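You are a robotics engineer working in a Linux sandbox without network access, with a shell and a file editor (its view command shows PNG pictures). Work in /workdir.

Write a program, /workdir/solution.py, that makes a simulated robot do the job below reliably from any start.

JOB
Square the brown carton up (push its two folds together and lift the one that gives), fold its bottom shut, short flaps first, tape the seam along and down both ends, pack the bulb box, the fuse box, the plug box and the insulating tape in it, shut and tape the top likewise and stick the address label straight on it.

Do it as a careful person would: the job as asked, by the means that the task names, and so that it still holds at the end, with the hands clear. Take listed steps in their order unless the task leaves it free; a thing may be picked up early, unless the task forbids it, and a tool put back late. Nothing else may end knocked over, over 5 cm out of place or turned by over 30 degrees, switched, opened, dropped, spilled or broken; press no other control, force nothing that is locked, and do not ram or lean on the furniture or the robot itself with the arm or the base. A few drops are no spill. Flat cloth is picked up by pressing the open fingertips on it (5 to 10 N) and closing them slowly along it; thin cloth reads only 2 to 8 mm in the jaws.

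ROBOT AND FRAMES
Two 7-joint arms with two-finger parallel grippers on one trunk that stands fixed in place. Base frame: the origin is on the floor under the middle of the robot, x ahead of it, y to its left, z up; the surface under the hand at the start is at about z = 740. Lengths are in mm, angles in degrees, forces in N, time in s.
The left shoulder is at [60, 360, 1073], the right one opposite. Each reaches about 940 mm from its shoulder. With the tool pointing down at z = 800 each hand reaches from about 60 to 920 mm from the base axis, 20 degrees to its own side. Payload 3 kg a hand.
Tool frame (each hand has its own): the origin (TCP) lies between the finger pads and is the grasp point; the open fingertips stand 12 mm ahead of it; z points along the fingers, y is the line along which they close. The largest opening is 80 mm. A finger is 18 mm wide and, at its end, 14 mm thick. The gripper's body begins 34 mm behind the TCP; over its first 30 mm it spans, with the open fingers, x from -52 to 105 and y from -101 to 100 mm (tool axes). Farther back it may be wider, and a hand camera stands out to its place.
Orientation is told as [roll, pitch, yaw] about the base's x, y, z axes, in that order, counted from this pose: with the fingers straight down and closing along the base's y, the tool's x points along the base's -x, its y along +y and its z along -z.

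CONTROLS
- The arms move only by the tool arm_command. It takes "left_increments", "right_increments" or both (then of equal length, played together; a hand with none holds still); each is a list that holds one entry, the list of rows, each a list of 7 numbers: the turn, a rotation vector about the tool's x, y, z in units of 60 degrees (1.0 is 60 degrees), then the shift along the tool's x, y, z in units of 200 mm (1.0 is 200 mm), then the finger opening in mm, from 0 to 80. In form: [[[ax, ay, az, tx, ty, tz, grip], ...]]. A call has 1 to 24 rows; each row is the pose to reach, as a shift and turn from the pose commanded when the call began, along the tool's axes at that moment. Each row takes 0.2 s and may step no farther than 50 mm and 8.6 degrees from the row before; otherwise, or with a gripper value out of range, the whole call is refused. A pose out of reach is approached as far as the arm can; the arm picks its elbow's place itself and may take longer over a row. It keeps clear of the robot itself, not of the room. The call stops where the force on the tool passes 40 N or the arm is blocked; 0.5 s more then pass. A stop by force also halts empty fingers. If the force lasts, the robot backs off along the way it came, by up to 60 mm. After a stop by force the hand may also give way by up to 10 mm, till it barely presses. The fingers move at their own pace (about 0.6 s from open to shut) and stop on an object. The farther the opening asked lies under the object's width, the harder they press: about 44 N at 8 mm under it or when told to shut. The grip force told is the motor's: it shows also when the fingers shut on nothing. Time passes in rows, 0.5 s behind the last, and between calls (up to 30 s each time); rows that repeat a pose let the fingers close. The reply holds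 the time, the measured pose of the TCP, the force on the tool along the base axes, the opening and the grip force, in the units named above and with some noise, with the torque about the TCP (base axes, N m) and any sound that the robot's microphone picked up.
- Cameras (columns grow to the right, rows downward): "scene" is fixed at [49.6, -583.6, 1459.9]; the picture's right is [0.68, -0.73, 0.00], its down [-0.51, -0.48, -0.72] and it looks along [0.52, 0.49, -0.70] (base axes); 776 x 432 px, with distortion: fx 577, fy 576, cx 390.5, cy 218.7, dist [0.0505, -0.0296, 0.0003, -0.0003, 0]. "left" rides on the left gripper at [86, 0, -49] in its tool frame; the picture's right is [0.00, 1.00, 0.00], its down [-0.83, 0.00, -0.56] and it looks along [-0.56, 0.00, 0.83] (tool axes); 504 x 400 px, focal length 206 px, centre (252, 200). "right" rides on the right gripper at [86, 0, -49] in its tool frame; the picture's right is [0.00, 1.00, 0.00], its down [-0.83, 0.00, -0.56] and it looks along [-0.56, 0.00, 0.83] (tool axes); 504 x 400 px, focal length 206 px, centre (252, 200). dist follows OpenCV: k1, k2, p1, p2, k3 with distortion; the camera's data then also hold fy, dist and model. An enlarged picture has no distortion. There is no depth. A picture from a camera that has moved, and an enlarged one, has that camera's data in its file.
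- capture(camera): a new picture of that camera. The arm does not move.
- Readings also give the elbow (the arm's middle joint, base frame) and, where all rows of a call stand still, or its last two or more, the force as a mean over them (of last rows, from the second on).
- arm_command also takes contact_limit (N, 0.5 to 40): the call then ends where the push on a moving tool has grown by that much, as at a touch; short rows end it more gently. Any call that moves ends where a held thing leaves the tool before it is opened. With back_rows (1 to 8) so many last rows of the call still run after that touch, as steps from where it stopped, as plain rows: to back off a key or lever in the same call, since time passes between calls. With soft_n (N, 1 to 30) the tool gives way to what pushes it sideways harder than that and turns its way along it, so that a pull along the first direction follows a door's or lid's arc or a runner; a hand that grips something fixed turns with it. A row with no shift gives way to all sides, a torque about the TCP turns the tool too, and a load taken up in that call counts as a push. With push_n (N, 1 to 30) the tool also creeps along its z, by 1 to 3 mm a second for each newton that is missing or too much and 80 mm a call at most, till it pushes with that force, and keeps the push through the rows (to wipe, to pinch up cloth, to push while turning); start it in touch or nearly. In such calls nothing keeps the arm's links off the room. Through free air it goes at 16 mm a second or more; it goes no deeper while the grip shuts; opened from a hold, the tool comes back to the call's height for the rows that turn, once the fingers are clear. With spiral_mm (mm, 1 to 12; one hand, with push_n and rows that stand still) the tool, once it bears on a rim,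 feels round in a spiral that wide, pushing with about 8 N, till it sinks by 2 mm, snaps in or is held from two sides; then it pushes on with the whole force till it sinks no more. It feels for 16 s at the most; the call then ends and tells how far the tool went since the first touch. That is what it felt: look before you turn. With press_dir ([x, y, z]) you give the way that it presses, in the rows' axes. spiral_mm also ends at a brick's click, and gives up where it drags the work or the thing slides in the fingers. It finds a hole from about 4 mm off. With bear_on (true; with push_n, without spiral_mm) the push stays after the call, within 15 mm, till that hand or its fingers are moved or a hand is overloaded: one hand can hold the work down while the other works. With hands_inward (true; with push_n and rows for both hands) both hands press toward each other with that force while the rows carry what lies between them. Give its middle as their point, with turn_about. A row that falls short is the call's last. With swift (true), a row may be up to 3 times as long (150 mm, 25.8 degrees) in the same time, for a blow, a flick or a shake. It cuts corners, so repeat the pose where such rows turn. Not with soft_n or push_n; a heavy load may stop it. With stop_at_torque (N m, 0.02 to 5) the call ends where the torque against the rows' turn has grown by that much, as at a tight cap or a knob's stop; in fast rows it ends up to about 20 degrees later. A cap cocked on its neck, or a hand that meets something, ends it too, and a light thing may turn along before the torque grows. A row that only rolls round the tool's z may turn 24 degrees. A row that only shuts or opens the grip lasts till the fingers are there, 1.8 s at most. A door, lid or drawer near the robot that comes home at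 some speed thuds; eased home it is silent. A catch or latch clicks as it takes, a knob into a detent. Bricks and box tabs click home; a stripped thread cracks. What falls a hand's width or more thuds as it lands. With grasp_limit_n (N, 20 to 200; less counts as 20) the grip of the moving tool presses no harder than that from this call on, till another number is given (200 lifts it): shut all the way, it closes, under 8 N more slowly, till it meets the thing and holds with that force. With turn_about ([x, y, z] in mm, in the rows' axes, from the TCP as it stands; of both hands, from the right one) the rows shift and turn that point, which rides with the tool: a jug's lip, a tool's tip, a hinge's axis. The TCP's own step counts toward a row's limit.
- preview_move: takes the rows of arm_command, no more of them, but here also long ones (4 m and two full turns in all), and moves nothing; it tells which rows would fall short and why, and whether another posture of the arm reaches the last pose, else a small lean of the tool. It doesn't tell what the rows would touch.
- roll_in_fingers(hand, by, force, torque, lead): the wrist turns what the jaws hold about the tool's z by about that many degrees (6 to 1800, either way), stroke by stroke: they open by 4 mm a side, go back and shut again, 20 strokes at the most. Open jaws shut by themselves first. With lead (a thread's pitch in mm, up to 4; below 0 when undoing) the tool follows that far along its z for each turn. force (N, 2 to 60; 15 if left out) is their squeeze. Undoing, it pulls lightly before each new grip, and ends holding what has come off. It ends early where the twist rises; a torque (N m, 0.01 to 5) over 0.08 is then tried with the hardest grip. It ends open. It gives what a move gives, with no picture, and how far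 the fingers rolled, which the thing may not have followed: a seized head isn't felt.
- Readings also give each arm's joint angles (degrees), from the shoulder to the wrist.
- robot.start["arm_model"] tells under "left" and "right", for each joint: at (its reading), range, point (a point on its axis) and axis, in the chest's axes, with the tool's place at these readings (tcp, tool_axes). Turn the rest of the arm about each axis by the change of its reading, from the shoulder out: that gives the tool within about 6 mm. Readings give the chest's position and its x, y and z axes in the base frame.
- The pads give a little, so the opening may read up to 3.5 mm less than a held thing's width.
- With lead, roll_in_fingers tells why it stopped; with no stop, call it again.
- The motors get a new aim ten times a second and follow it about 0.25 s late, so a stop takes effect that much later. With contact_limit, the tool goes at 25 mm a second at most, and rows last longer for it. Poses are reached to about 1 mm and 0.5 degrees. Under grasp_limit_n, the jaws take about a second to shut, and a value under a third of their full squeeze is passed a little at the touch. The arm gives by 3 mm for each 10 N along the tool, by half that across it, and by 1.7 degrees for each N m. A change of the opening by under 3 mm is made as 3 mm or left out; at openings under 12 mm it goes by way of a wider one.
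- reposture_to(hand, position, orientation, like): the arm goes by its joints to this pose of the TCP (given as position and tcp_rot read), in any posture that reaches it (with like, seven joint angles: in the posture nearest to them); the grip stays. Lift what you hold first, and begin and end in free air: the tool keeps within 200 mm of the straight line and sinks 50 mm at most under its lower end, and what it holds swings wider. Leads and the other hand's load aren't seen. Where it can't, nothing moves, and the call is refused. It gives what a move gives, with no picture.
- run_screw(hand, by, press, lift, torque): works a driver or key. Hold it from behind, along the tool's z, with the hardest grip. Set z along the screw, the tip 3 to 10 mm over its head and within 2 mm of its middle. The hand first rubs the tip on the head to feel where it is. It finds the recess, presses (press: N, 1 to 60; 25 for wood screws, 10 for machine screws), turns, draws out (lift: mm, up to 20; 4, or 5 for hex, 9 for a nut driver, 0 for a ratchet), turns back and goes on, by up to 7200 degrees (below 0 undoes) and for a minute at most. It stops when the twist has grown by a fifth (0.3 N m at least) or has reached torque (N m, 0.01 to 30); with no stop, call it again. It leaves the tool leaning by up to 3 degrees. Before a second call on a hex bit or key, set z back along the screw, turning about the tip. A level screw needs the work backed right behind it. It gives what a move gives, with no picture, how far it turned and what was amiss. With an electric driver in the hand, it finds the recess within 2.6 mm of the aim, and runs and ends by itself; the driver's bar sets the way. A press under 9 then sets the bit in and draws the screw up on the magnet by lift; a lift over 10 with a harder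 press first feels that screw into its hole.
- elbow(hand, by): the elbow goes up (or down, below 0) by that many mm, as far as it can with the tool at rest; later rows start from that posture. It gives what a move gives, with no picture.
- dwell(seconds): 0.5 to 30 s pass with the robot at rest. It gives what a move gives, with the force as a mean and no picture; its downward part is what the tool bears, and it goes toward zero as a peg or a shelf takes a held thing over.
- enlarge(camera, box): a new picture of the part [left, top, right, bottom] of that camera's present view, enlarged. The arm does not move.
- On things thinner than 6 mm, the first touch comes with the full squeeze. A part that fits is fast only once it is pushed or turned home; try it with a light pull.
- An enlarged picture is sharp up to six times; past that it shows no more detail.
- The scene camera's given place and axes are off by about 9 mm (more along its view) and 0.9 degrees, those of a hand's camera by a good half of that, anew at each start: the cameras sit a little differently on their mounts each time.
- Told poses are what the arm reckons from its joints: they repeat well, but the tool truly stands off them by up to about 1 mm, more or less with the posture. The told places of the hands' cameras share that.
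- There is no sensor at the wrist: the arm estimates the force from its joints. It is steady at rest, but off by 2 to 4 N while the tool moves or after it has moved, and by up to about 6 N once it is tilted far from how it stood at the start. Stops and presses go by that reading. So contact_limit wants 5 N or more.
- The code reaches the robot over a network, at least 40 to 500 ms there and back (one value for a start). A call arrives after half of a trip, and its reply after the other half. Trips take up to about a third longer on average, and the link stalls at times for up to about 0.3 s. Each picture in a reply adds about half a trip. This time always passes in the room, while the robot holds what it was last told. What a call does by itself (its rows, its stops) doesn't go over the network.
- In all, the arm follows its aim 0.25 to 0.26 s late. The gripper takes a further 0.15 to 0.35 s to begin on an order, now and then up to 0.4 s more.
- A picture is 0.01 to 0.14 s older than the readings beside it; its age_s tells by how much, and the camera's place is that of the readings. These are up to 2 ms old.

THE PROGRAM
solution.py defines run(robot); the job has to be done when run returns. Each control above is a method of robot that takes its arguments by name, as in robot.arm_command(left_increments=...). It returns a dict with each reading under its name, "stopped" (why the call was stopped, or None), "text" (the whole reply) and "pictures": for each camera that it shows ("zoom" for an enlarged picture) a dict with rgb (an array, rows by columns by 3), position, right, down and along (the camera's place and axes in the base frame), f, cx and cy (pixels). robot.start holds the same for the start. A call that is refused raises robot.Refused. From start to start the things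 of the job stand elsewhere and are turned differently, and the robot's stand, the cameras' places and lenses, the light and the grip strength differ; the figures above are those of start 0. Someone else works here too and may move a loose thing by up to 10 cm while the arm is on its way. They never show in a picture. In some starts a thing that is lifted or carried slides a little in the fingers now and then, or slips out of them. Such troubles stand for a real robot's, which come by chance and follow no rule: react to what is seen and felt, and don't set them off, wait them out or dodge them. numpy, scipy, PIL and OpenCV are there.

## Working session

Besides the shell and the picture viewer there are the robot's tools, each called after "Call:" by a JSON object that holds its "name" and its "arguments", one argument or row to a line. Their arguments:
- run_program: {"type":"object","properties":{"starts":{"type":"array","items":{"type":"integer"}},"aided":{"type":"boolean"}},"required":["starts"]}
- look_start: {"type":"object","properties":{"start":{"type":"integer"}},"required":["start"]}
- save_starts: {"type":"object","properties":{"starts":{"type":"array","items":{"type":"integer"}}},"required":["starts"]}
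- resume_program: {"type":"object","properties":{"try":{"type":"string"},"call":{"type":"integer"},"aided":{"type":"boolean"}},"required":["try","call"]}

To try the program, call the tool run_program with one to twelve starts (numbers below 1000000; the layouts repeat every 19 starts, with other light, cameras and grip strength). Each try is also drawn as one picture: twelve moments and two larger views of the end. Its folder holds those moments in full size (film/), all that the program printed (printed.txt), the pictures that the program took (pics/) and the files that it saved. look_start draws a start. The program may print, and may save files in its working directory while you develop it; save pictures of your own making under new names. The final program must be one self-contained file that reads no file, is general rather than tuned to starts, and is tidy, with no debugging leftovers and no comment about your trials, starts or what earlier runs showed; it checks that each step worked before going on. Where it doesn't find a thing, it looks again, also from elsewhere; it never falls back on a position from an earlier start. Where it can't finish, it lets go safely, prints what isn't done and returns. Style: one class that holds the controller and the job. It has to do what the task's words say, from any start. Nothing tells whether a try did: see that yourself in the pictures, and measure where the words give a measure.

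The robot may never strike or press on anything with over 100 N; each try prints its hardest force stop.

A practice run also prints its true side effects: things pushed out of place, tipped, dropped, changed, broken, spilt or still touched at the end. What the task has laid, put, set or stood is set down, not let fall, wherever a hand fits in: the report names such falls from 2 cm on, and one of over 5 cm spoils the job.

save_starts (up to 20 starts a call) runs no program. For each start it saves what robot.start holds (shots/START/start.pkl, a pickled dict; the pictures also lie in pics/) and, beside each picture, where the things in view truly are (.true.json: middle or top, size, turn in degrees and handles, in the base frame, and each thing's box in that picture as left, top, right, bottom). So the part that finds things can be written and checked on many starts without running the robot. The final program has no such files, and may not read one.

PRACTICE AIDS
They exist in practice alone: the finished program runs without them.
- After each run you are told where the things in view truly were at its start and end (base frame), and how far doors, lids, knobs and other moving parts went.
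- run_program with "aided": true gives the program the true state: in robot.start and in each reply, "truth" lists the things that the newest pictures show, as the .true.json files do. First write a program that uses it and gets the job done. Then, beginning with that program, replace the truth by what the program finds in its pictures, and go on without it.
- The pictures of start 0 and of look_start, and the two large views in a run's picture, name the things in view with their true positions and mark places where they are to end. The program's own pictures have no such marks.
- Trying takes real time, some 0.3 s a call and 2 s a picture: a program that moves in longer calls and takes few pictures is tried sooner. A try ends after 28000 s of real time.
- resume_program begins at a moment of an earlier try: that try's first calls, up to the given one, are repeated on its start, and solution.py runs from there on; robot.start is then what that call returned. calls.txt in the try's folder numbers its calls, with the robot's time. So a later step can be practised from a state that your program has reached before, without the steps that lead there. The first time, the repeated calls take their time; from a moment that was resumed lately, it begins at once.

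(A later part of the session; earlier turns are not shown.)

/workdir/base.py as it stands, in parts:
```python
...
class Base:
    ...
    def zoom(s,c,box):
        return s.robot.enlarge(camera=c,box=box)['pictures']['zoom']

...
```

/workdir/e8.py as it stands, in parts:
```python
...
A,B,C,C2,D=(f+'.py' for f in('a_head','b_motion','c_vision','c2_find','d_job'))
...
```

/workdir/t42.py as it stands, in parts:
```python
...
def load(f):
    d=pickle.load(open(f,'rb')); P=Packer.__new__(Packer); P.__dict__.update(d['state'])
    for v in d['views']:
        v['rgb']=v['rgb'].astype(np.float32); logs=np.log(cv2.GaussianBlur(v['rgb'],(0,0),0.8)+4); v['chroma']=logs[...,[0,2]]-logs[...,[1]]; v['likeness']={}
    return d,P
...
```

View /workdir/v/a.png

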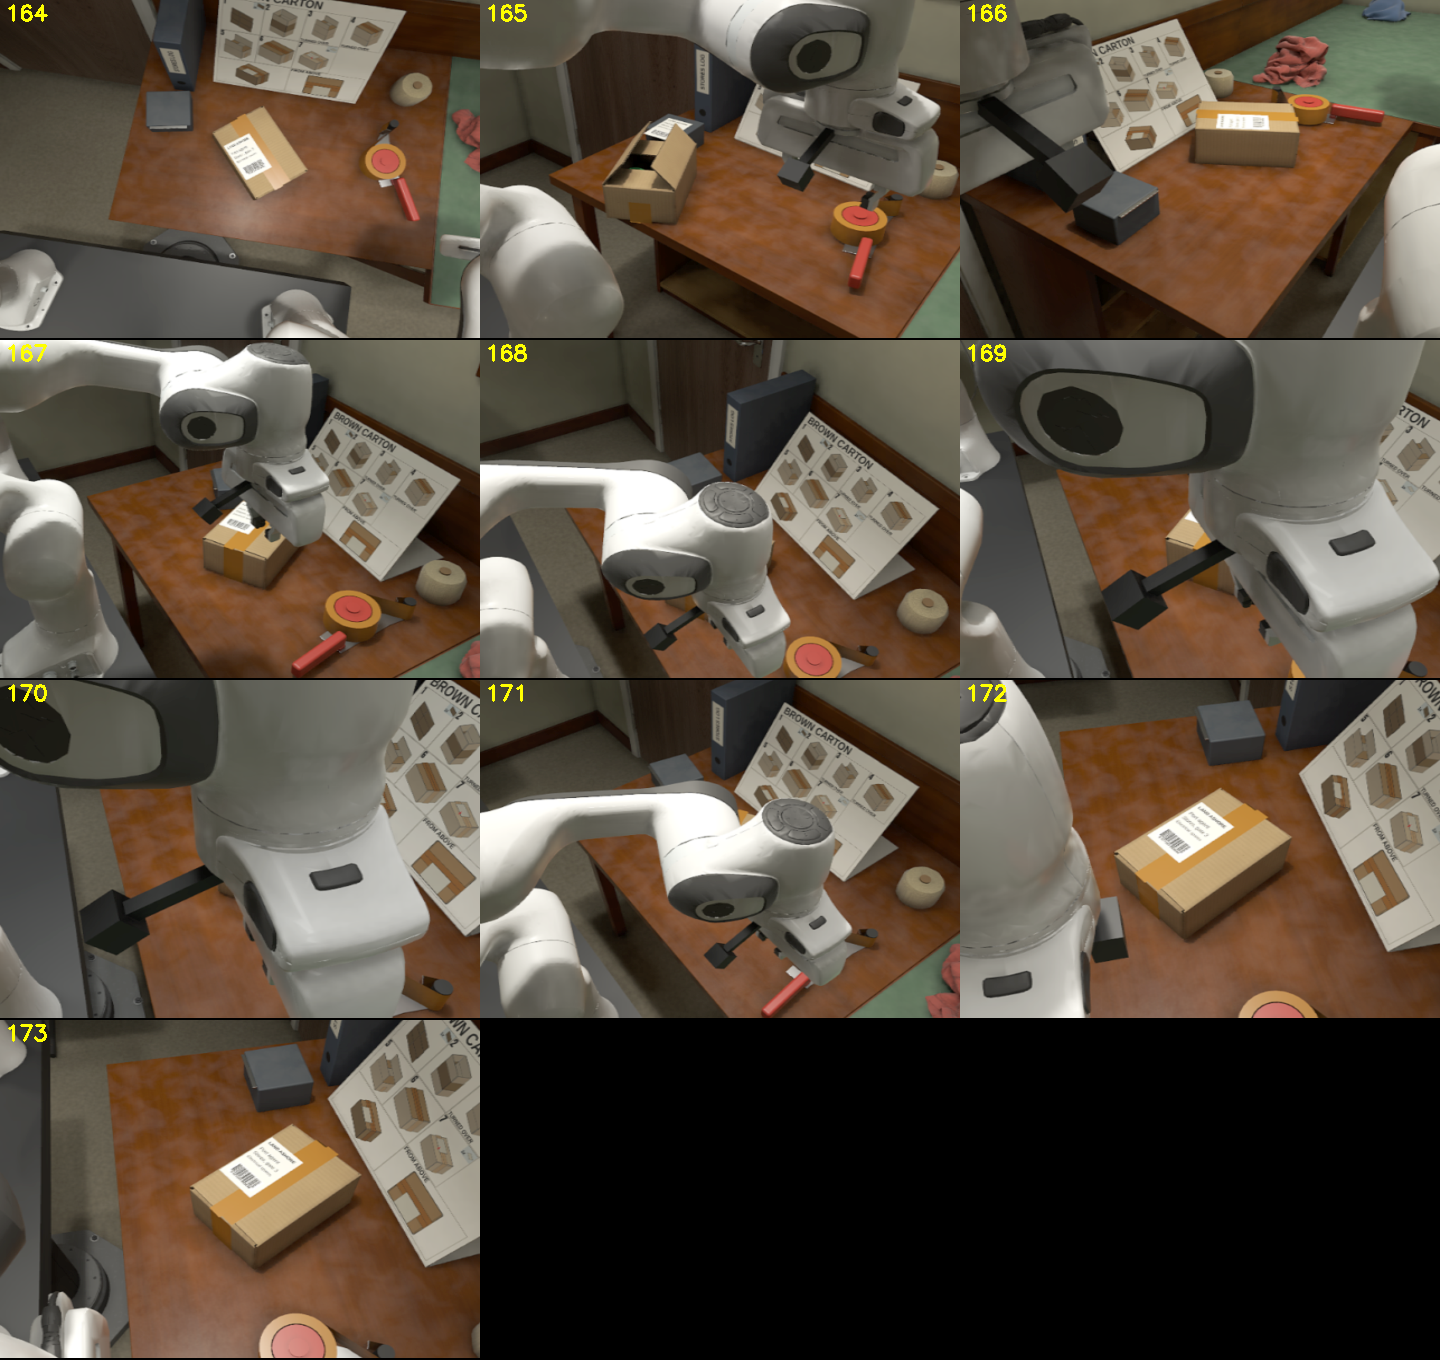

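View /workdir/runs/124_start165/film.png

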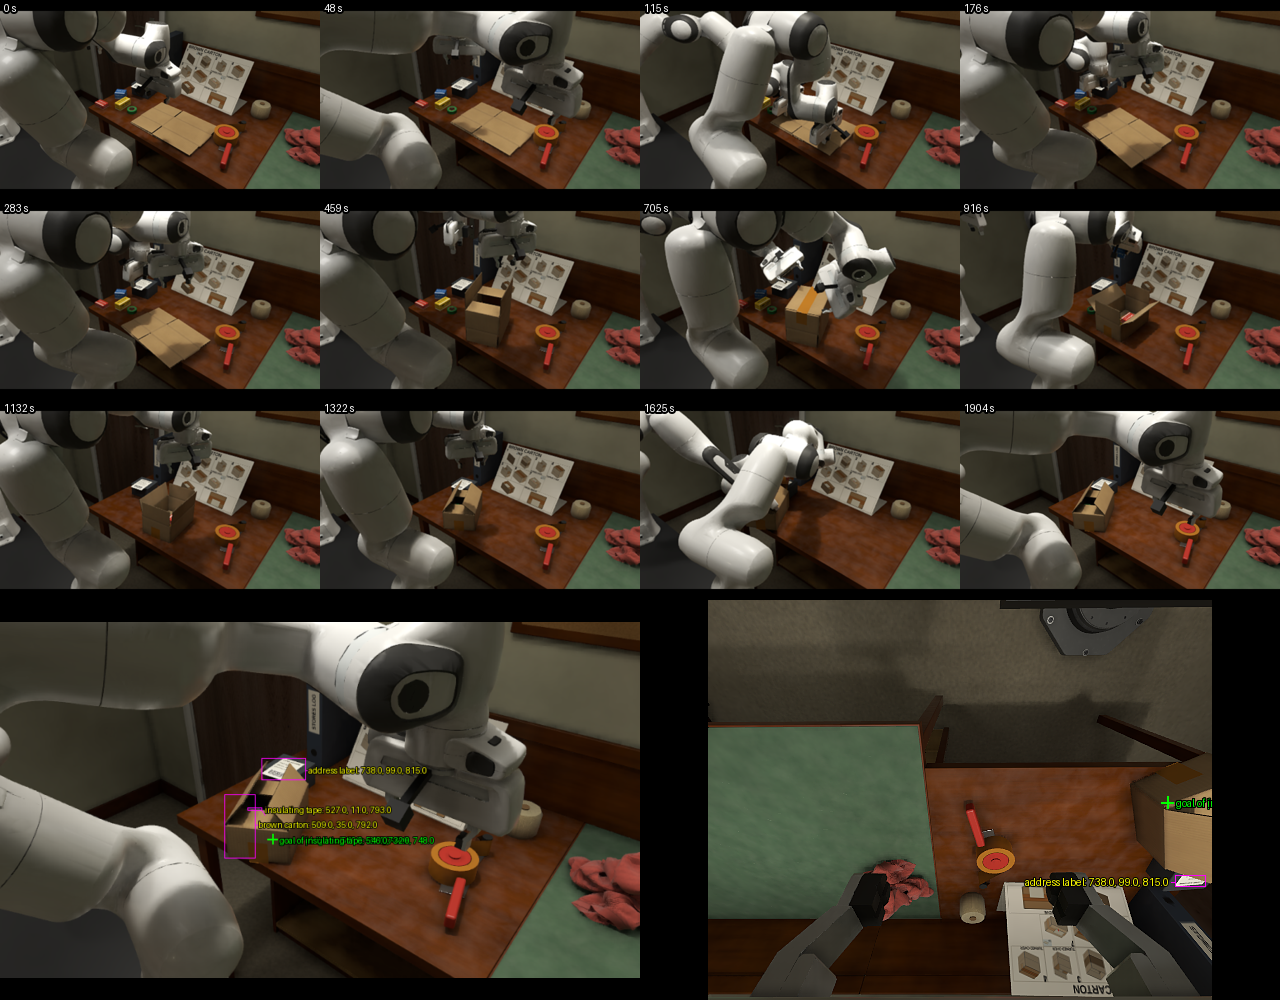

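```bash
cd /workdir && sed -n '/    def stroke_costs/,/    def right_gun/p;/    def see_gun/,/    def fetch_gun/p' src/d_job.py
```

```text
    def stroke_costs(self, places, tries=24):
        self.hold_gun(GUN_SEAT)
        costs = self.rate(self.whole_stroke(), places, tries)[0]
        self.loads['right'] = NO_LOAD
        return costs

    def access(self, place, flaps, legs, name):
        """What legs on another thing cost while the carton stands at a place."""
        here = self.things['carton']
        self.things['carton'] = placed([bounds(carton_shape(self.stance, 0, flaps))], place)
        cost = self.cost_of(legs, [name])
        self.things['carton'] = here
        return cost

    def carry_to_tape(self, *works):
        def crowding(place):
            cost = self.access(place, SPRUNG, self.gun_taking(), 'tape gun')
            return cost + (min(self.label_access(place), 20) if self.stance == 'upright' else 0)

        later = self.tipping(ORIGIN, ORIGIN, 0)[:2] if self.stance == 'inverted' else self.laying_costs
        self.carry_for([self.stroke_costs, *works, later], False, 112, crowding, turns=(10, 20, 30, 40, 50))

    def fold_long(self):
        """Folds the long flaps at the place where the seam will be taped.  They spring half open again."""
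        if self.flaps[::2].max() < 15:
            self.carry_to_tape(self.long_folding(self.stance))
        self.work(at_place(self.long_folding(self.stance), self.frame_of(False)), flaps=SPRUNG)
        self.strokes = self.strokes_seen = 0
        return self.flaps[::2].min() > 35

    # ------------------------------------------------------------------ taping

    def top(self):
        return MIDDLE_LEVEL[self.stance] + LONG_WALL + CARD / 2

    def wielding(self, pose):
        """The hand's pose that gives the held gun a pose."""
        return touching(pose[0], pose[1] @ about(LEFT, -self.seat[2]), vec(self.seat[0], 0, self.seat[1]), pose[2])

    def hold_gun(self, seat):
        self.seat = seat
        self.loads['right'] = np.column_stack([GUN_SPHERES[:, :3] @ about(LEFT, -seat[2]) + (seat[0], 0, seat[1]),
                                               GUN_SPHERES[:, 3]])

    def rolling(self, x, z, tilt, pry=0):
        """The pose that has the roller so far beyond and above the middle of the carton's top.  With pry the
        hand turns on against the grip, which then presses the roller to a wall like a spring."""
        along, aside = vec(-sin(tilt), 0, -cos(tilt)), vec(cos(tilt), 0, -sin(tilt))
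        position, axes, opening = self.wielding(
            touching(vec(x, 0, self.top() + z), axes_from(np.cross(-along, aside), aside), ROLLER, 0))
        return position, axes @ yawed(pry), opening

    def holding_down(self, x, z, azimuth):
        """One fingertip on each long flap, with the hand leaning toward an azimuth."""
        axes = yawed(azimuth) @ about(LEFT, 28) @ yawed(180) @ FINGERS_DOWN
        return touching(vec(x, 0, self.top() + z), axes, vec(9, 0, 12), 80)

    def taping(self, level=ROLLER_RADIUS, near=-ROLLER_OUT, pry=12):
        """The stroke, part by part.  The roller goes up the far end, along the seam at a level, down the near
        end and away till the tape parts.  The left hand holds the flaps down ahead of it, then behind it."""
        gun, holder, far = self.rolling, self.holding_down, ROLLER_OUT
        return {
            'to far end': [{'left': [holder(-50, 100, 126)], 'right': [gun(140, 110, -6)]},
                           {'left': [holder(-50, 40, 126)]}, {'left': [holder(-50, -4, 126)], 'step': 8, 'hold': 2},
                           {'right': [gun(140, 40, -6)], 'step': 15},
                           {'right': [gun(136, -44, -6)], 'step': 5, 'options': {'contact_limit': 16}}],
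            'up': [{'right': [gun(far, -44, -6, pry), gun(far, -8, -6, pry)]}],
            'to top': [{'right': [gun(far, -8, -6), gun(far + 5, -8, -6)], 'step': 4, 'turn': 3},
                       {'right': [gun(far + 5, 26, -8), gun(96, 26, -11)], 'step': 8, 'hold': 1}],
            'tacking': [{'right': [gun(96, level, -11), gun(50, level, -11)], 'step': 5, 'hold': 2}],
            'along': [{'left': [holder(-50, 20, 126)], 'step': 6}, {'left': [shifted(holder(0, 60, 100), 150 * LEFT)]},
                      {'right': [gun(-104, level, -11)], 'step': 7, 'hold': 2},
                      {'right': [gun(-104, level + 12, -11), gun(-125, 26, -35)], 'step': 8},
                      {'left': [holder(60, 50, 80)]}, {'left': [holder(60, -4, 80)], 'step': 6, 'hold': 2},
                      {'right': [gun(-far - 12, 22, -72), gun(-far - 12, -7, -72)], 'step': 10, 'turn': 4, 'hold': 2}],
            'down': [{'right': [gun(near, -7, -72, -pry), gun(near, -42, -72, -pry)]}],
            'away': [{'right': [gun(near - 24, -40, -72, -pry), gun(near - 48, -35, -60), gun(-210, -35, -30),
                                gun(-250, -35, 0)], 'step': 10, 'turn': 4, 'hold': 1},
                     {'right': [gun(-250, 100, 0)], 'step': 25}, {'left': [holder(60, 130, 80)], 'step': 15}]}

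    def whole_stroke(self):
        return sum(self.taping().values(), [])

    def over_gun(self, place, height, opening, back=0):
        return self.wielding((place * (1, 1, 0) + (TABLE + 29 + height) * UP - back * heading(place[2]),
                              yawed(place[2]) @ FINGERS_DOWN, opening))

    def gun_taking(self, place=None):
        return [{'right': [self.over_gun(self.places['tape gun'] if place is None else place, height, 60, back)
                           for height, back in ((150, 14), (0, 14), (0, 0), (220, 0))]}]

    def take_gun(self):
        """Takes the gun by its handle, right behind the roll.  One that has fallen is first laid right."""
        def over(*rows):
            return [self.over_gun(self.places['tape gun'], *row) for row in rows]

        for _ in range(6):
            if self.lies['tape gun'] or self.cost_of(self.gun_taking(), ['tape gun']) >= NO_GO:
                self.right_gun()
                continue
            self.stage(self.gun_taking(), ['tape gun'])
            if not self.find_near('right', 'tape gun', 10):
                continue
            self.play([{'right': over((150, 44, 14), (40, 44, 14))}])
            if self.lower('right', *over((0, 44, 14)), 12):
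                self.play([{'right': over((0, 30, 14)), 'hold': 2}, {'right': over((0, 30)), 'step': 3, 'hold': 2}])
                self.grip('right', 0, grasp_limit_n=200)
                width = self.opening('right')
                self.play([{'right': over((20, 0)), 'step': 5, 'hold': 2}])
                if abs(width - HANDLE) < 2.5 and abs(self.opening('right') - width) < 0.45:
                    if self.gun_home is None:
                        self.gun_home = self.places['tape gun']
                    self.pick_up('right', 'tape gun', self.return_gun)
                    self.hold_gun(GUN_SEAT)
                    return self.play([{'right': over((220, 0)), 'step': 20}])
            self.retrace()
            self.find_again('tape gun')
        raise RuntimeError('cannot take the tape gun')

    def right_gun(self):
    def see_gun(self):
        """Measures with the left camera how the hanging gun lies in the jaws.  False if it isn't seen."""
        position, axes = self.pose('right')

        def build(seat):
            return moved(held_gun_shape(seat), position, axes), None

        ahead = np.degrees(np.arctan2(axes[1, 1], axes[0, 1]))
        self.face(position - 40 * UP, (300, 360), ahead + vec(-30, -15, 0), (0, 15, 30), ['left'],
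                  right=[self.aim['right']])
        views = [self.look('left', build(self.seat)[0], 40)]
        fits = [self.fit(views, build, self.seat + (slid, 0, turned), (12, 5, 8), (), (14, 9, 5, 3))
                for slid in (0, -15) for turned in (0, -10, 10)]
        seat, seen, good = max(fits, key=lambda fit: fit[2].sum())
        if good.sum() < 0.4 * (seen.sum() + 10):
            return False
        self.hold_gun(seat)
        return True

    def return_gun(self):
        def over(*rows):
            return [self.over_gun(self.gun_home, *row) for row in rows]

        way = [{'right': over((220, 0), (0, 0))}]
        self.stage(way, () if self.cost_of(way, ()) < NO_GO else list(self.things))
        self.play([{'right': over((45, 0))}])
        self.lower('right', *over((0, 0)), 12, 4)
        self.grip('right', 34)
        leaving = [{'right': [shifted(self.aim['right'], -8 * heading(self.gun_home[2]), 44)], 'step': 4},
                   {'right': over((150, 44, 14)), 'step': 20}]
        self.put_down('right', 'tape gun', self.gun_home)
        self.play(leaving)
        self.trail = []
        self.find_near('right', 'tape gun', 10)
        x, y, yaw = self.places['tape gun'] - self.gun_home
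        if not self.lies['tape gun'] and np.hypot(x, y) < 20 and abs(wrap(yaw)) < 12:
            self.gun_home = None

    def press_tail(self, pose_of, heights, rise=0):
        """Rolls tape onto an end wall.  At each height the hand pries on till the tape is heard to unroll.  Each
        degree that the jaws do not give way to lifts the roller by a rise.  Gives the last pry."""
        pry, shut = 0, self.opening('right')

        def firm():
            return max(0, pry - 2.9 * (self.opening('right') - shut))

        for height in heights:
            rips = self.rips
            for pry in np.arange(pry, 21, 1.5):
                self.play([{'right': [pose_of(height - rise * firm(), pry)], 'step': 4, 'hold': 2}])
                if self.rips > rips or firm() > 6.5:
                    break
        return pry

    def stroke(self):
        """Draws one length of tape.  The roller feels for the carton's top and for its near end."""
        frame = self.frame_of(False)

        def gun(*row):
            return pose_at(self.rolling(*row), frame)

        def go(part, **felt):
            self.play(at_place(self.taping(**felt)[part], frame))

        self.stage(at_place(self.whole_stroke(), frame))
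        self.see_gun()
        self.stage(at_place(self.whole_stroke(), frame))
        go('to far end')
        self.press_tail(lambda z, pry: gun(ROLLER_OUT, z, -6, pry), (-44, -27, -8))
        go('to top')
        rips, levels = self.rips, np.arange(21, 2, -1.5)
        level = levels[self.feel('right', [gun(96, z, -11) for z in levels], lambda force, _: force[2] > 8.5)]
        go('tacking', level=level)
        if self.rips == rips:
            raise RuntimeError('the tape does not stick')
        go('along', level=level)
        rips, walls = self.rips, np.arange(-9, 16, 1.5) - ROLLER_OUT
        near = walls[self.feel('right', [gun(x, -7, -72) for x in walls], lambda force, parted: (
            self.rips > rips or parted > 0.5 or force @ heading(frame[2]) < -8))]
        pry = self.press_tail(lambda z, pry: gun(near, z, -72, -pry), (-7, -25, -44)[self.rips > rips:], 2.5)
        go('away', near=near, pry=pry)

    def tape_seen(self, end):
        """Whether tape covers one half of the seam, and on how many of three spots down that end it lies.
        Glare can hide it, so what isn't seen is looked for from another side too."""
        frame = self.frame_of(False) + (0, 0, 90 - 90 * end)
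        origin, axes = vec(frame[0], frame[1], self.top()), yawed(frame[2])
        wall = HALF_LENGTH + CARD
        corner = origin + axes @ vec(wall, 0, -10)
        spots = [(x, 0) for x in range(15, 101, 17)] + [(wall, z) for z in (-13, -30, -48)]

        def band(view, x, z):
            """Whether the colour changes at one edge of the band at least."""
            points = np.array([[(x, y + dy, z + dz) for dy in range(-3, 4) for dz in (-2, 0, 2)]
                               for y in (-34, -14, 14, 34)])
            colours = np.median(self.sample(view['chroma'], self.project(view, origin + points @ axes.T), np.nan), 1)
            return (np.linalg.norm(colours[[1, 2]] - colours[[0, 3]], axis=1) > 0.17).any()

        seen, azimuths = np.zeros(len(spots), bool), frame[2] + 180 + np.arange(-60, 61, 20)
        for _ in range(2):
            hand = self.face(corner, (230, 280), azimuths, (45, 55))
            view = self.look(hand, [solid(corner, ORIGIN)], 110)
            seen |= [band(view, *spot) for spot in spots]
            if seen[:6].sum() > 3 and seen[6:].all():
                break
            along = view['axes'][:, 2]
            azimuths = azimuths[np.abs(wrap(azimuths - np.degrees(np.arctan2(along[1], along[0])))) > 30]
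        return seen[:6].sum() > 3, seen[6:].sum()

    def taped(self):
        """Whether tape lies along the seam and down both ends.  After a second stroke, shorter tails will do."""
        self.see_carton({'flaps': SHUT})
        seams, tails = zip(*map(self.tape_seen, (1, -1)))
        if not any(seams):
            self.see_carton({'flaps': SPRUNG})
        return all(seams) and min(tails) >= (3 if self.strokes < 2 else 2)

    def tape(self):
        """Draws a length of tape, unless one has been drawn that is yet to be looked at."""
        if self.strokes == self.strokes_seen:
            self.fetch_gun()
            if self.stroke_costs([self.frame_of(False)], 150)[0] >= NO_GO:
                self.carry_to_tape()
            self.take_gun()
            self.stroke()
            self.strokes += 1
            self.return_gun()
        done = self.taped()
        self.strokes_seen = self.strokes
        return done

    def fetch_gun(self):
```

```bash
cd /workdir && python3 - <<'EOF'
import glob,cv2,numpy as np
rows=[]
for n in (164,166,167,168,169,170,171,172,173):
    f=sorted(glob.glob(f'runs/124_start{n}/pics/*zoom.png'))[-7:]
    ims=[]
    for x in f:
        im=cv2.resize(cv2.imread(x),(252,200)); im=(255*(im/255)**0.75).astype(np.uint8); cv2.putText(im,f"{n}/{x.split('/')[-1][:3]}",(3,14),0,0.5,(0,255,255),1); ims.append(im)
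    rows.append(np.hstack(ims))
cv2.imwrite('v/a.png',np.vstack(rows))
EOF
```

```text
(no output)
```

View /workdir/v/a.png

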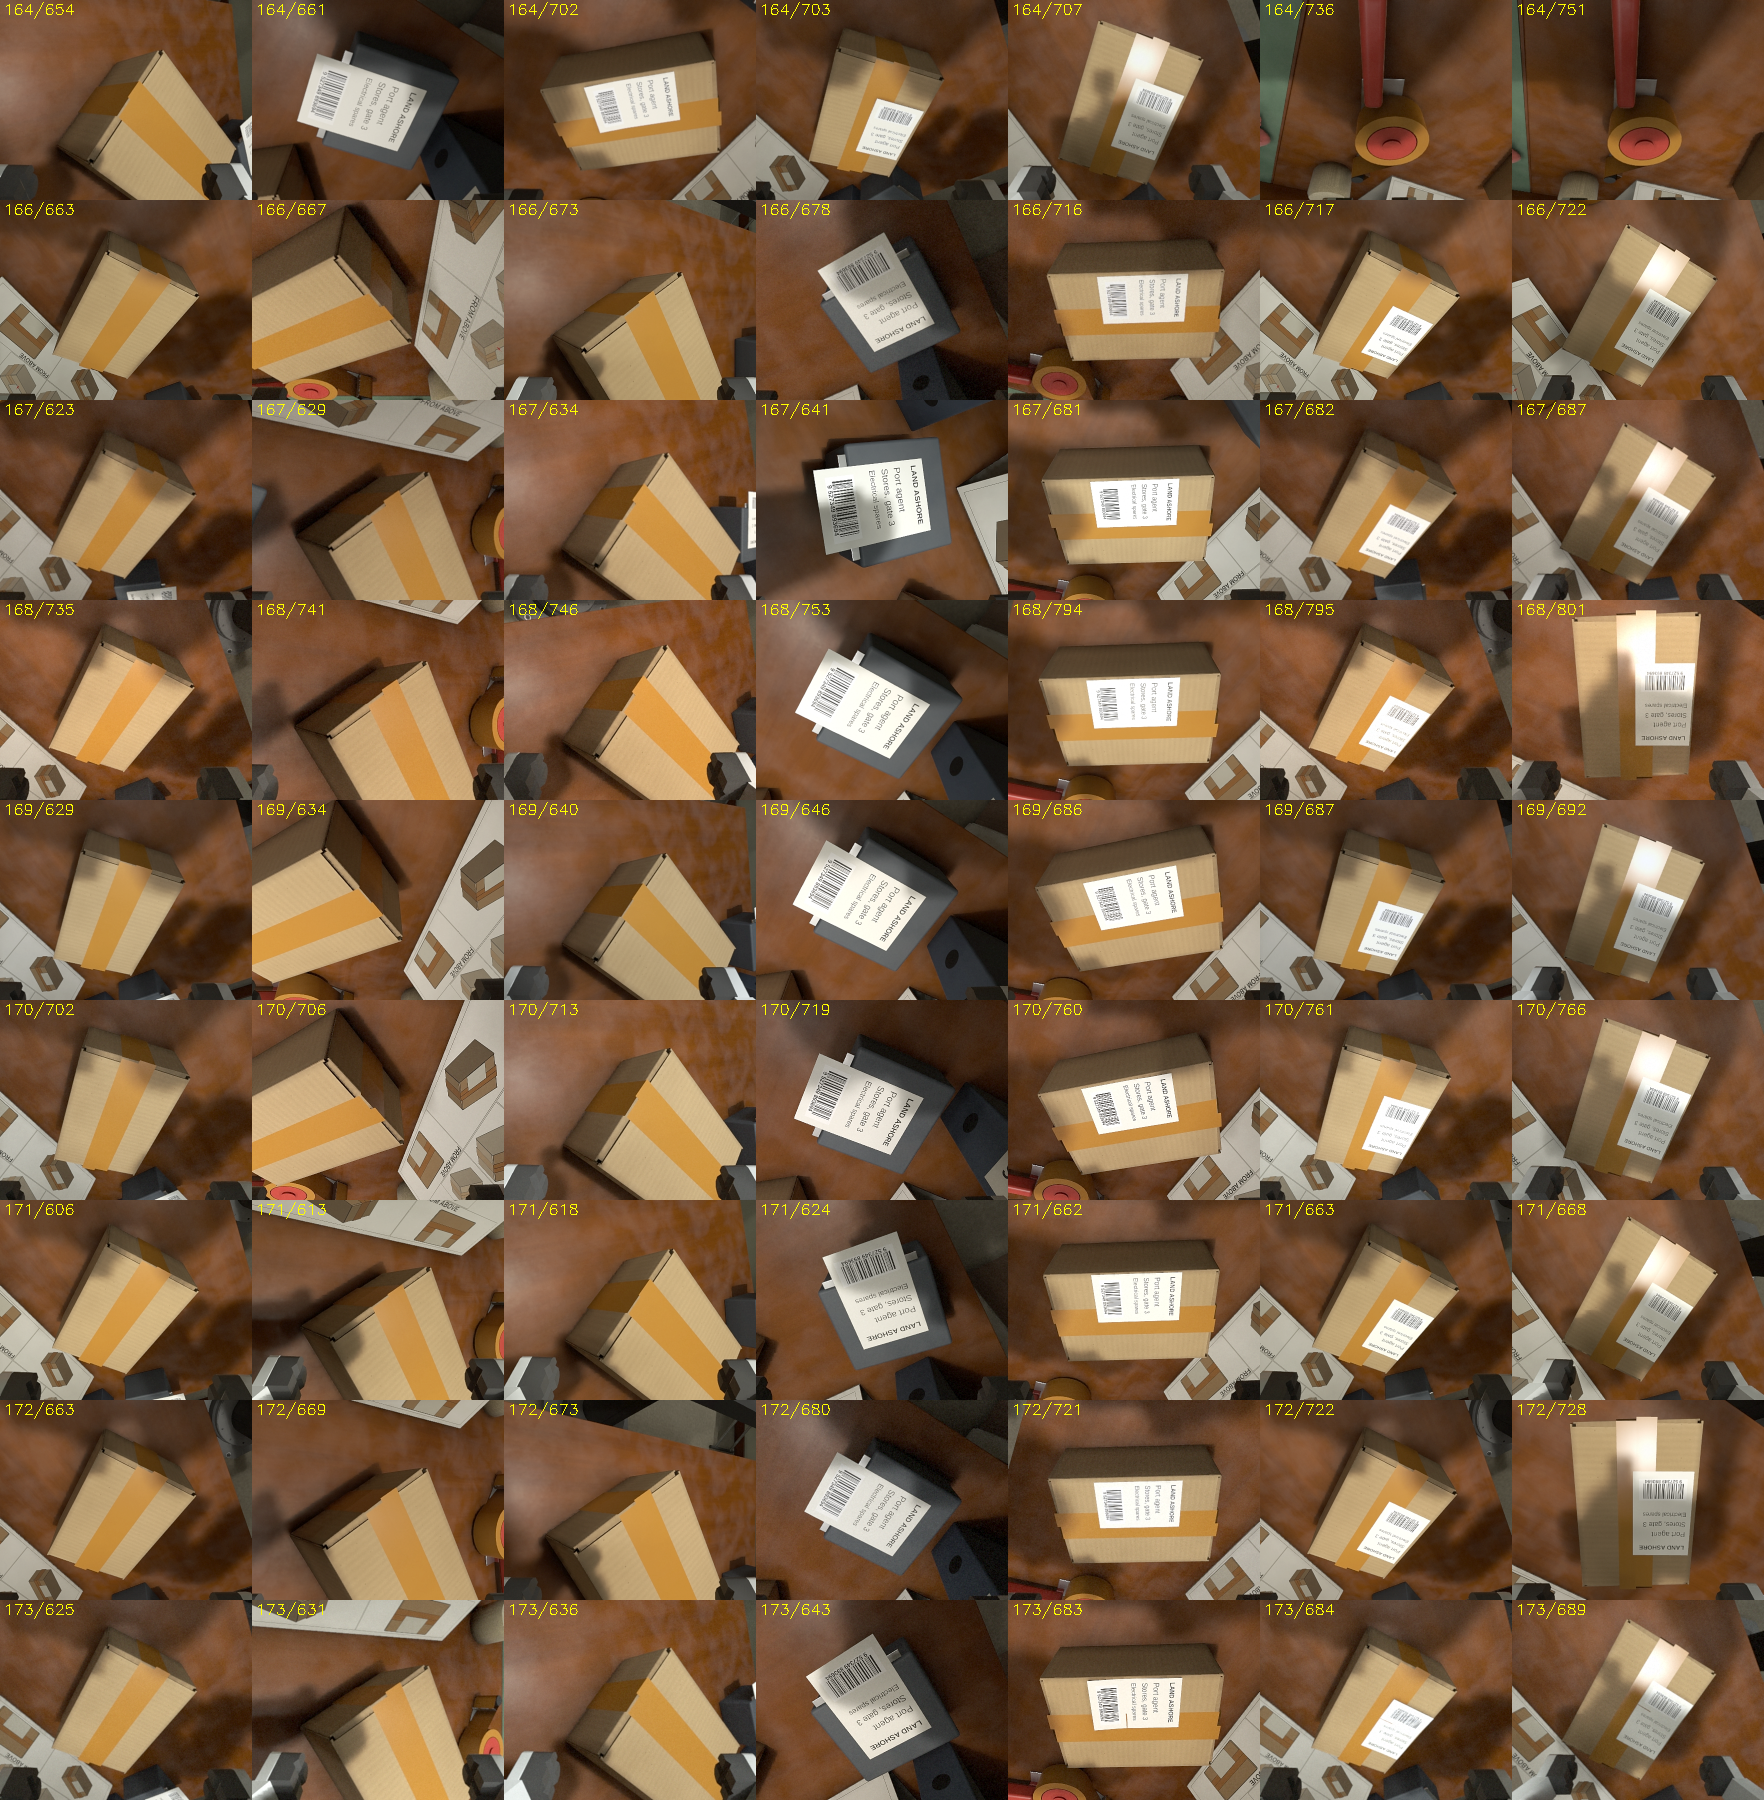

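```bash
cd /workdir && python3 - <<'EOF'
import glob,cv2,numpy as np,json
f=[x for x in sorted(glob.glob('runs/124_start165/pics/*.png'),key=lambda x:int(x.split('/')[-1].split('_')[0])) ]
T={int(l.split()[0]):float(l.split()[1]) for l in open('runs/124_start165/calls.txt')}
print([(x.split('/')[-1][:-4]) for x in f if int(x.split('/')[-1].split('_')[0])>430])
print(open('runs/124_start165/calls.txt').read().split('\n')[-2])
sel=[x for x in f if int(x.split('/')[-1].split('_')[0])>430][:48]
ims=[]
for x in sel:
    im=cv2.resize(cv2.imread(x),(220,175)); im=(255*(im/255)**0.7).astype(np.uint8); cv2.putText(im,x.split('/')[-1][:-4],(3,14),0,0.5,(0,255,255),1); ims.append(im)
while len(ims)%8: ims.append(ims[0]*0)
cv2.imwrite('v/a.png',np.vstack([np.hstack(ims[i:i+8]) for i in range(0,len(ims),8)]))
EOF
```

```text
['433_zoom', '434_zoom', '435_left', '436_right', '447_zoom', '448_zoom', '449_left', '450_right', '456_zoom', '460_zoom', '469_right', '473_right', '477_zoom', '487_right', '491_right', '495_zoom', '512_right', '517_right', '523_zoom', '537_right', '552_right', '563_zoom', '564_zoom', '569_zoom', '582_right', '588_right', '596_zoom', '597_zoom', '608_zoom', '609_zoom', '625_zoom', '626_zoom', '639_zoom', '640_zoom', '654_zoom', '655_zoom', '666_zoom', '667_zoom', '680_zoom', '681_zoom', '686_zoom', '705_zoom', '758_zoom', '762_zoom', '763_zoom', '767_zoom', '789_zoom', '814_zoom', '818_zoom', '819_zoom', '822_zoom', '844_zoom', '904_zoom', '909_zoom', '910_zoom', '926_zoom', '927_zoom', '930_zoom', '949_zoom', '1001_zoom', '1006_zoom', '1007_zoom']
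944 1904.0 s reposture_to
```

View /workdir/v/a.png

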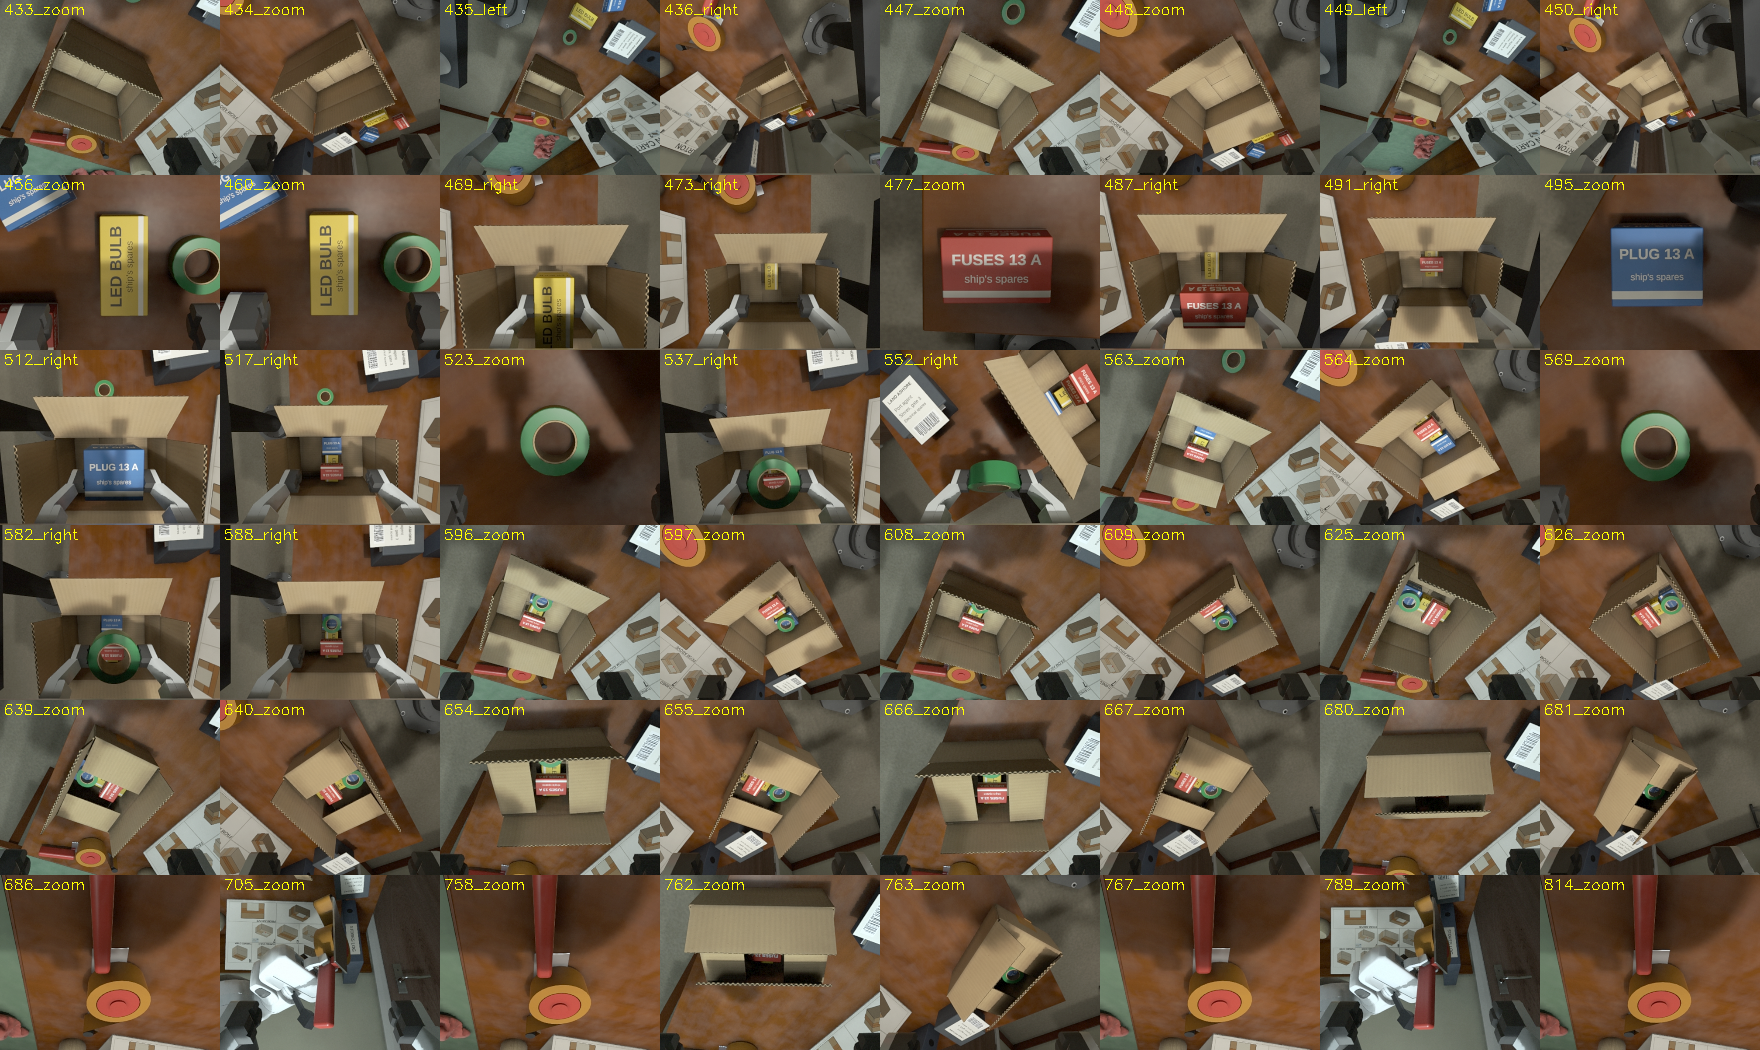

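```bash
cd /workdir && python3 - <<'EOF'
import glob,cv2,numpy as np,json
np.set_printoptions(precision=2,suppress=True)
ims=[]
for n,box in (('491_right',(170,120,340,255)),('512_right',(100,100,400,338)),('517_right',(170,170,340,305)),('552_right',(330,0,500,135)),('563_zoom',(150,140,340,290)),('564_zoom',(150,100,350,260)),('654_zoom',(150,110,350,270)),('762_zoom',(150,110,350,270))):
    im=cv2.imread(f'runs/124_start165/pics/{n}.png')[box[1]:box[3],box[0]:box[2]]; im=cv2.resize(im,(420,333),interpolation=cv2.INTER_CUBIC); im=(255*(im/255)**0.7).astype(np.uint8); cv2.putText(im,n,(3,14),0,0.5,(0,255,255),1); ims.append(im)
cv2.imwrite('v/a.png',np.vstack([np.hstack(ims[i:i+4]) for i in range(0,8,4)]))
CA=np.array([[0.0, -0.8269, -0.5623], [1.0, 0.0, 0.0], [0.0, -0.5623, 0.8269]])
for n in ('469_right','487_right','512_right','537_right','582_right'):
    j=json.load(open(f'runs/124_start165/pics/{n}.json')); A=np.column_stack([j['right'],j['down'],j['along']])@CA.T
    print(n,np.array(j['position'])-A@[86,0,-49],'x',A[:,0],'z',A[:,2])
EOF
awk '$1>=455 && $1<=505 {printf "%s:%s:%s  ", $1,$2,substr($4,1,3)}' runs/124_start165/calls.txt
```

```text
469_right [ 590.95 -223.13  929.1 ] x [-0.01 -0.87  0.5 ] z [-0.01 -0.5  -0.87]
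487_right [ 591.38 -215.19  953.51] x [-0.01 -0.94  0.34] z [-0.   -0.34 -0.94]
512_right [ 592.66 -147.61  929.49] x [0.01 0.87 0.5 ] z [ 0.    0.5  -0.87]
537_right [ 592.35 -141.37  951.42] x [0.01 0.87 0.5 ] z [ 0.01  0.5  -0.87]
582_right [ 599.83 -161.14  951.46] x [-0.07  0.86  0.5 ] z [-0.04  0.5  -0.87]
455:915.9:rep  456:917.3:rep  457:918.7:rep  458:920.1:rep  459:921.6:rep  460:922.7:arm  461:923.0:cap  462:929.8:arm  463:931.5:arm  464:934.5:arm  465:937.2:arm  466:937.5:cap  467:940.4:rep  468:942.2:rep  469:944.0:rep  470:945.8:rep  471:947.3:arm  472:947.5:enl  473:949.0:arm  474:951.6:arm  475:954.3:arm  476:956.6:arm  477:958.3:rep  478:959.7:rep  479:961.2:rep  480:962.6:rep  481:964.0:rep  482:965.5:rep  483:966.9:rep  484:967.8:arm  485:968.0:cap  486:974.8:arm  487:976.5:arm  488:978.9:arm  489:980.6:dwe  490:984.8:arm  491:986.4:rep  492:987.8:rep  493:989.2:rep  494:990.5:rep  495:992.0:rep  496:993.4:rep  497:994.9:rep  498:996.3:rep  499:997.6:arm  500:997.8:cap  501:1004.6:arm  502:1006.8:arm  503:1009.1:arm  504:1012.0:arm  505:1013.6:rep  
```

View /workdir/v/a.png

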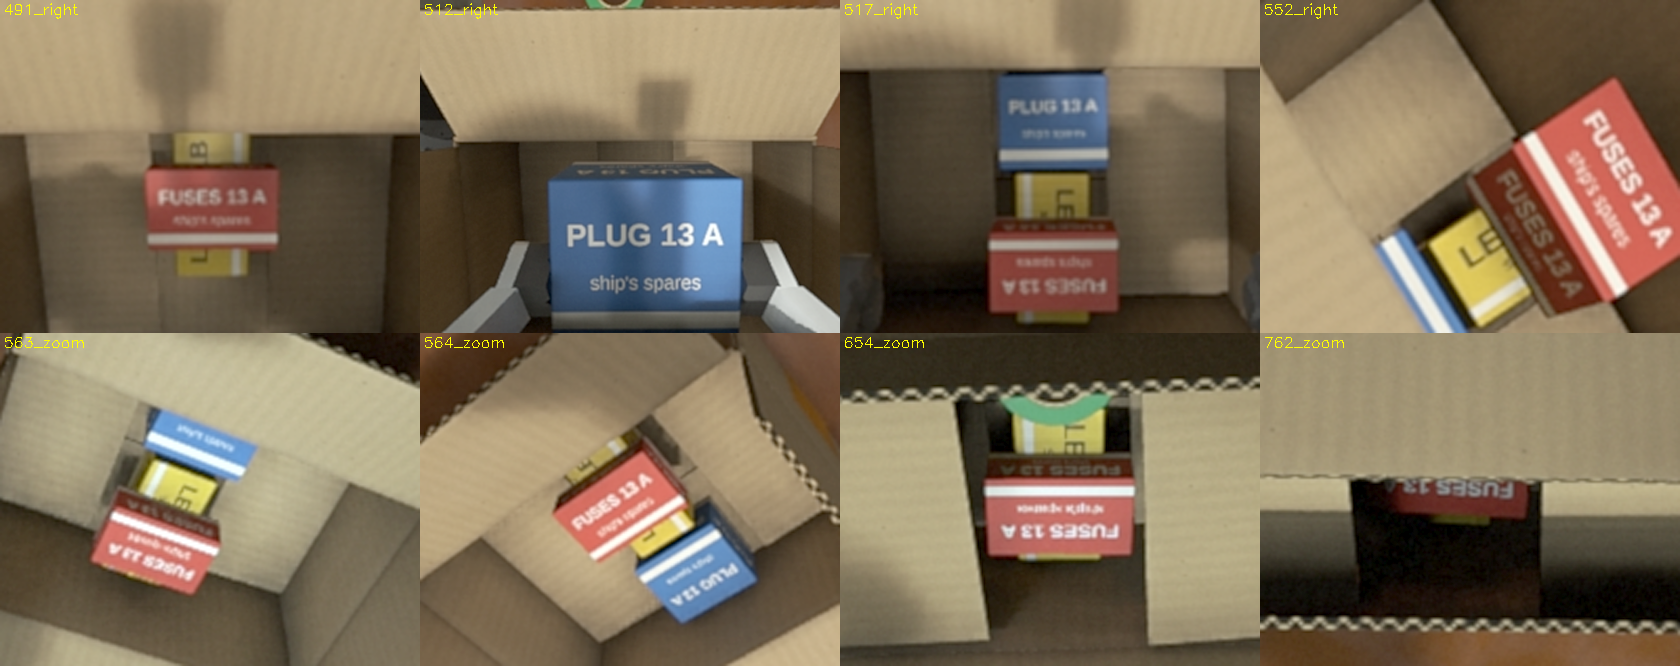

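```bash
cd /workdir && python3 mk.py && sed -n '/    def flap_pose/,/    def stroke_costs/p' src/d_job.py
```

```text
    def flap_pose(hand, stance, long, angle, radius, lean, gap=0, hook=False):
        """The inner fingertip on the flap at the hand's side: on its outside, or hooked behind it."""
        k = SIDE[hand]
        hinge = vec(0, k * ((HALF_WIDTH if long else HALF_LENGTH) + CARD / 2),
                    MIDDLE_LEVEL[stance] + (LONG_WALL if long else SHORT_WALL))
        tip, outside = vec(0, -k * sin(angle), cos(angle)), vec(0, k * cos(angle), sin(angle))
        edge = 52 if angle + lean < 90 and not hook else 40
        return touching(hinge + radius * tip + outside * (CARD / 2 + gap) * (-1 if hook else 1),
                        leaning(hand, lean), vec(0, -k * edge, 12), 80)

    def short_folding(self, stance):
        """Both short flaps, pressed well past level and held there, so that they spring back to level."""
        def tips(hand, *row):
            return self.flap_pose(hand, stance, False, *row)

        return [both(tips, [(0, 140, 30, 25), (0, 50, 30, 18)], step=25),
                both(tips, [(angle, 50, 30 - angle / 6) for angle in range(0, 91, 10)], step=8,
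                     options={'contact_limit': 20}),
                both(tips, [(angle, 48 - (angle - 90) * 0.15, 15) for angle in range(100, 151, 10)], step=12, wait=15),
                both(tips, [(angle, 45, 15) for angle in range(140, 64, -15)], step=12),
                both(tips, [(50, 50, 20), (10, 150, 30)], step=25)]

    def long_folding(self, stance):
        def tips(hand, *row):
            return self.flap_pose(hand, stance, True, *row)

        return [both(tips, [(0, 150, 42, 25), (0, 52, 42, 18)]),
                both(tips, [(angle, 52 - angle / 9, 42) for angle in range(0, 91, 10)], step=8, wait=12),
                both(tips, [(75, 45, 42), (60, 48, 42), (45, 50, 42, 5), (20, 150, 42, 20)], step=15)]

    def spreading(self, most=90):
        """Bend the long flaps outward."""
        def hooks(hand, angle, radius, gap=0):
            return self.flap_pose(hand, 'upright', True, -angle, radius, 22 - min(angle, most) / 8, gap, True)

        return [both(hooks, [(0, 150, 12), (0, 56, 12)], step=25),
                both(hooks, [(angle, 56) for angle in np.linspace(10, most, 9)], step=8, wait=12),
                both(hooks, [(most * 2 / 3, 56), (most / 3, 56, 5), (most / 6, 150)], step=15)]

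    def raising(self):
        """Bring the long flaps back up.  They stay leaning out a little, or the short ones would jam on them."""
        def tips(hand, *row):
            return self.flap_pose(hand, 'upright', True, *row)

        return [both(tips, [(-35, 170, 35, 20), (-50, 100, 35, 20), (-50, 62, 35, 14)], step=20),
                both(tips, [(angle, 60, 35) for angle in (-40, -30, -20, -10, 0, 8)], step=8, hold=10),
                both(tips, [(-15, 60, 35, 5), (-18, 150, 35, 10)], step=15)]

    def doable(self, legs, across):
        """Lays legs out on the carton, after carrying it elsewhere if the arms can't run them where it stands."""
        frame = self.frame_of(across)
        if abs(frame[2]) > 55 or self.rate(legs, [frame], 150)[0][0] >= NO_GO:
            self.carry_for([legs], across)
        return at_place(legs, self.frame_of(across))

    def spread_flaps(self):
        """Makes room for the hand."""
        self.work(self.doable(self.spreading(), False), flaps=SPREAD)
        return self.flaps[::2].max() < -40

    def raise_flaps(self):
        self.see_carton()
        legs = self.raising() if self.flaps[::2].max() < 0 else self.spreading(22)
        self.work(self.doable(legs, False), flaps=(-6, 0, -6, 0))
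        return self.flaps[::2].max() < 0 and self.flaps[::2].min() > -22

    def fold_short(self):
        if self.stance == 'upright' and self.flaps[::2].max() > 2:
            self.raise_flaps()
        self.work(self.doable(self.short_folding(self.stance), True), flaps=(self.flaps[0], 90, self.flaps[2], 90))
        return self.flaps[1::2].min() > 82

    def stroke_costs(self, places, tries=24):
```

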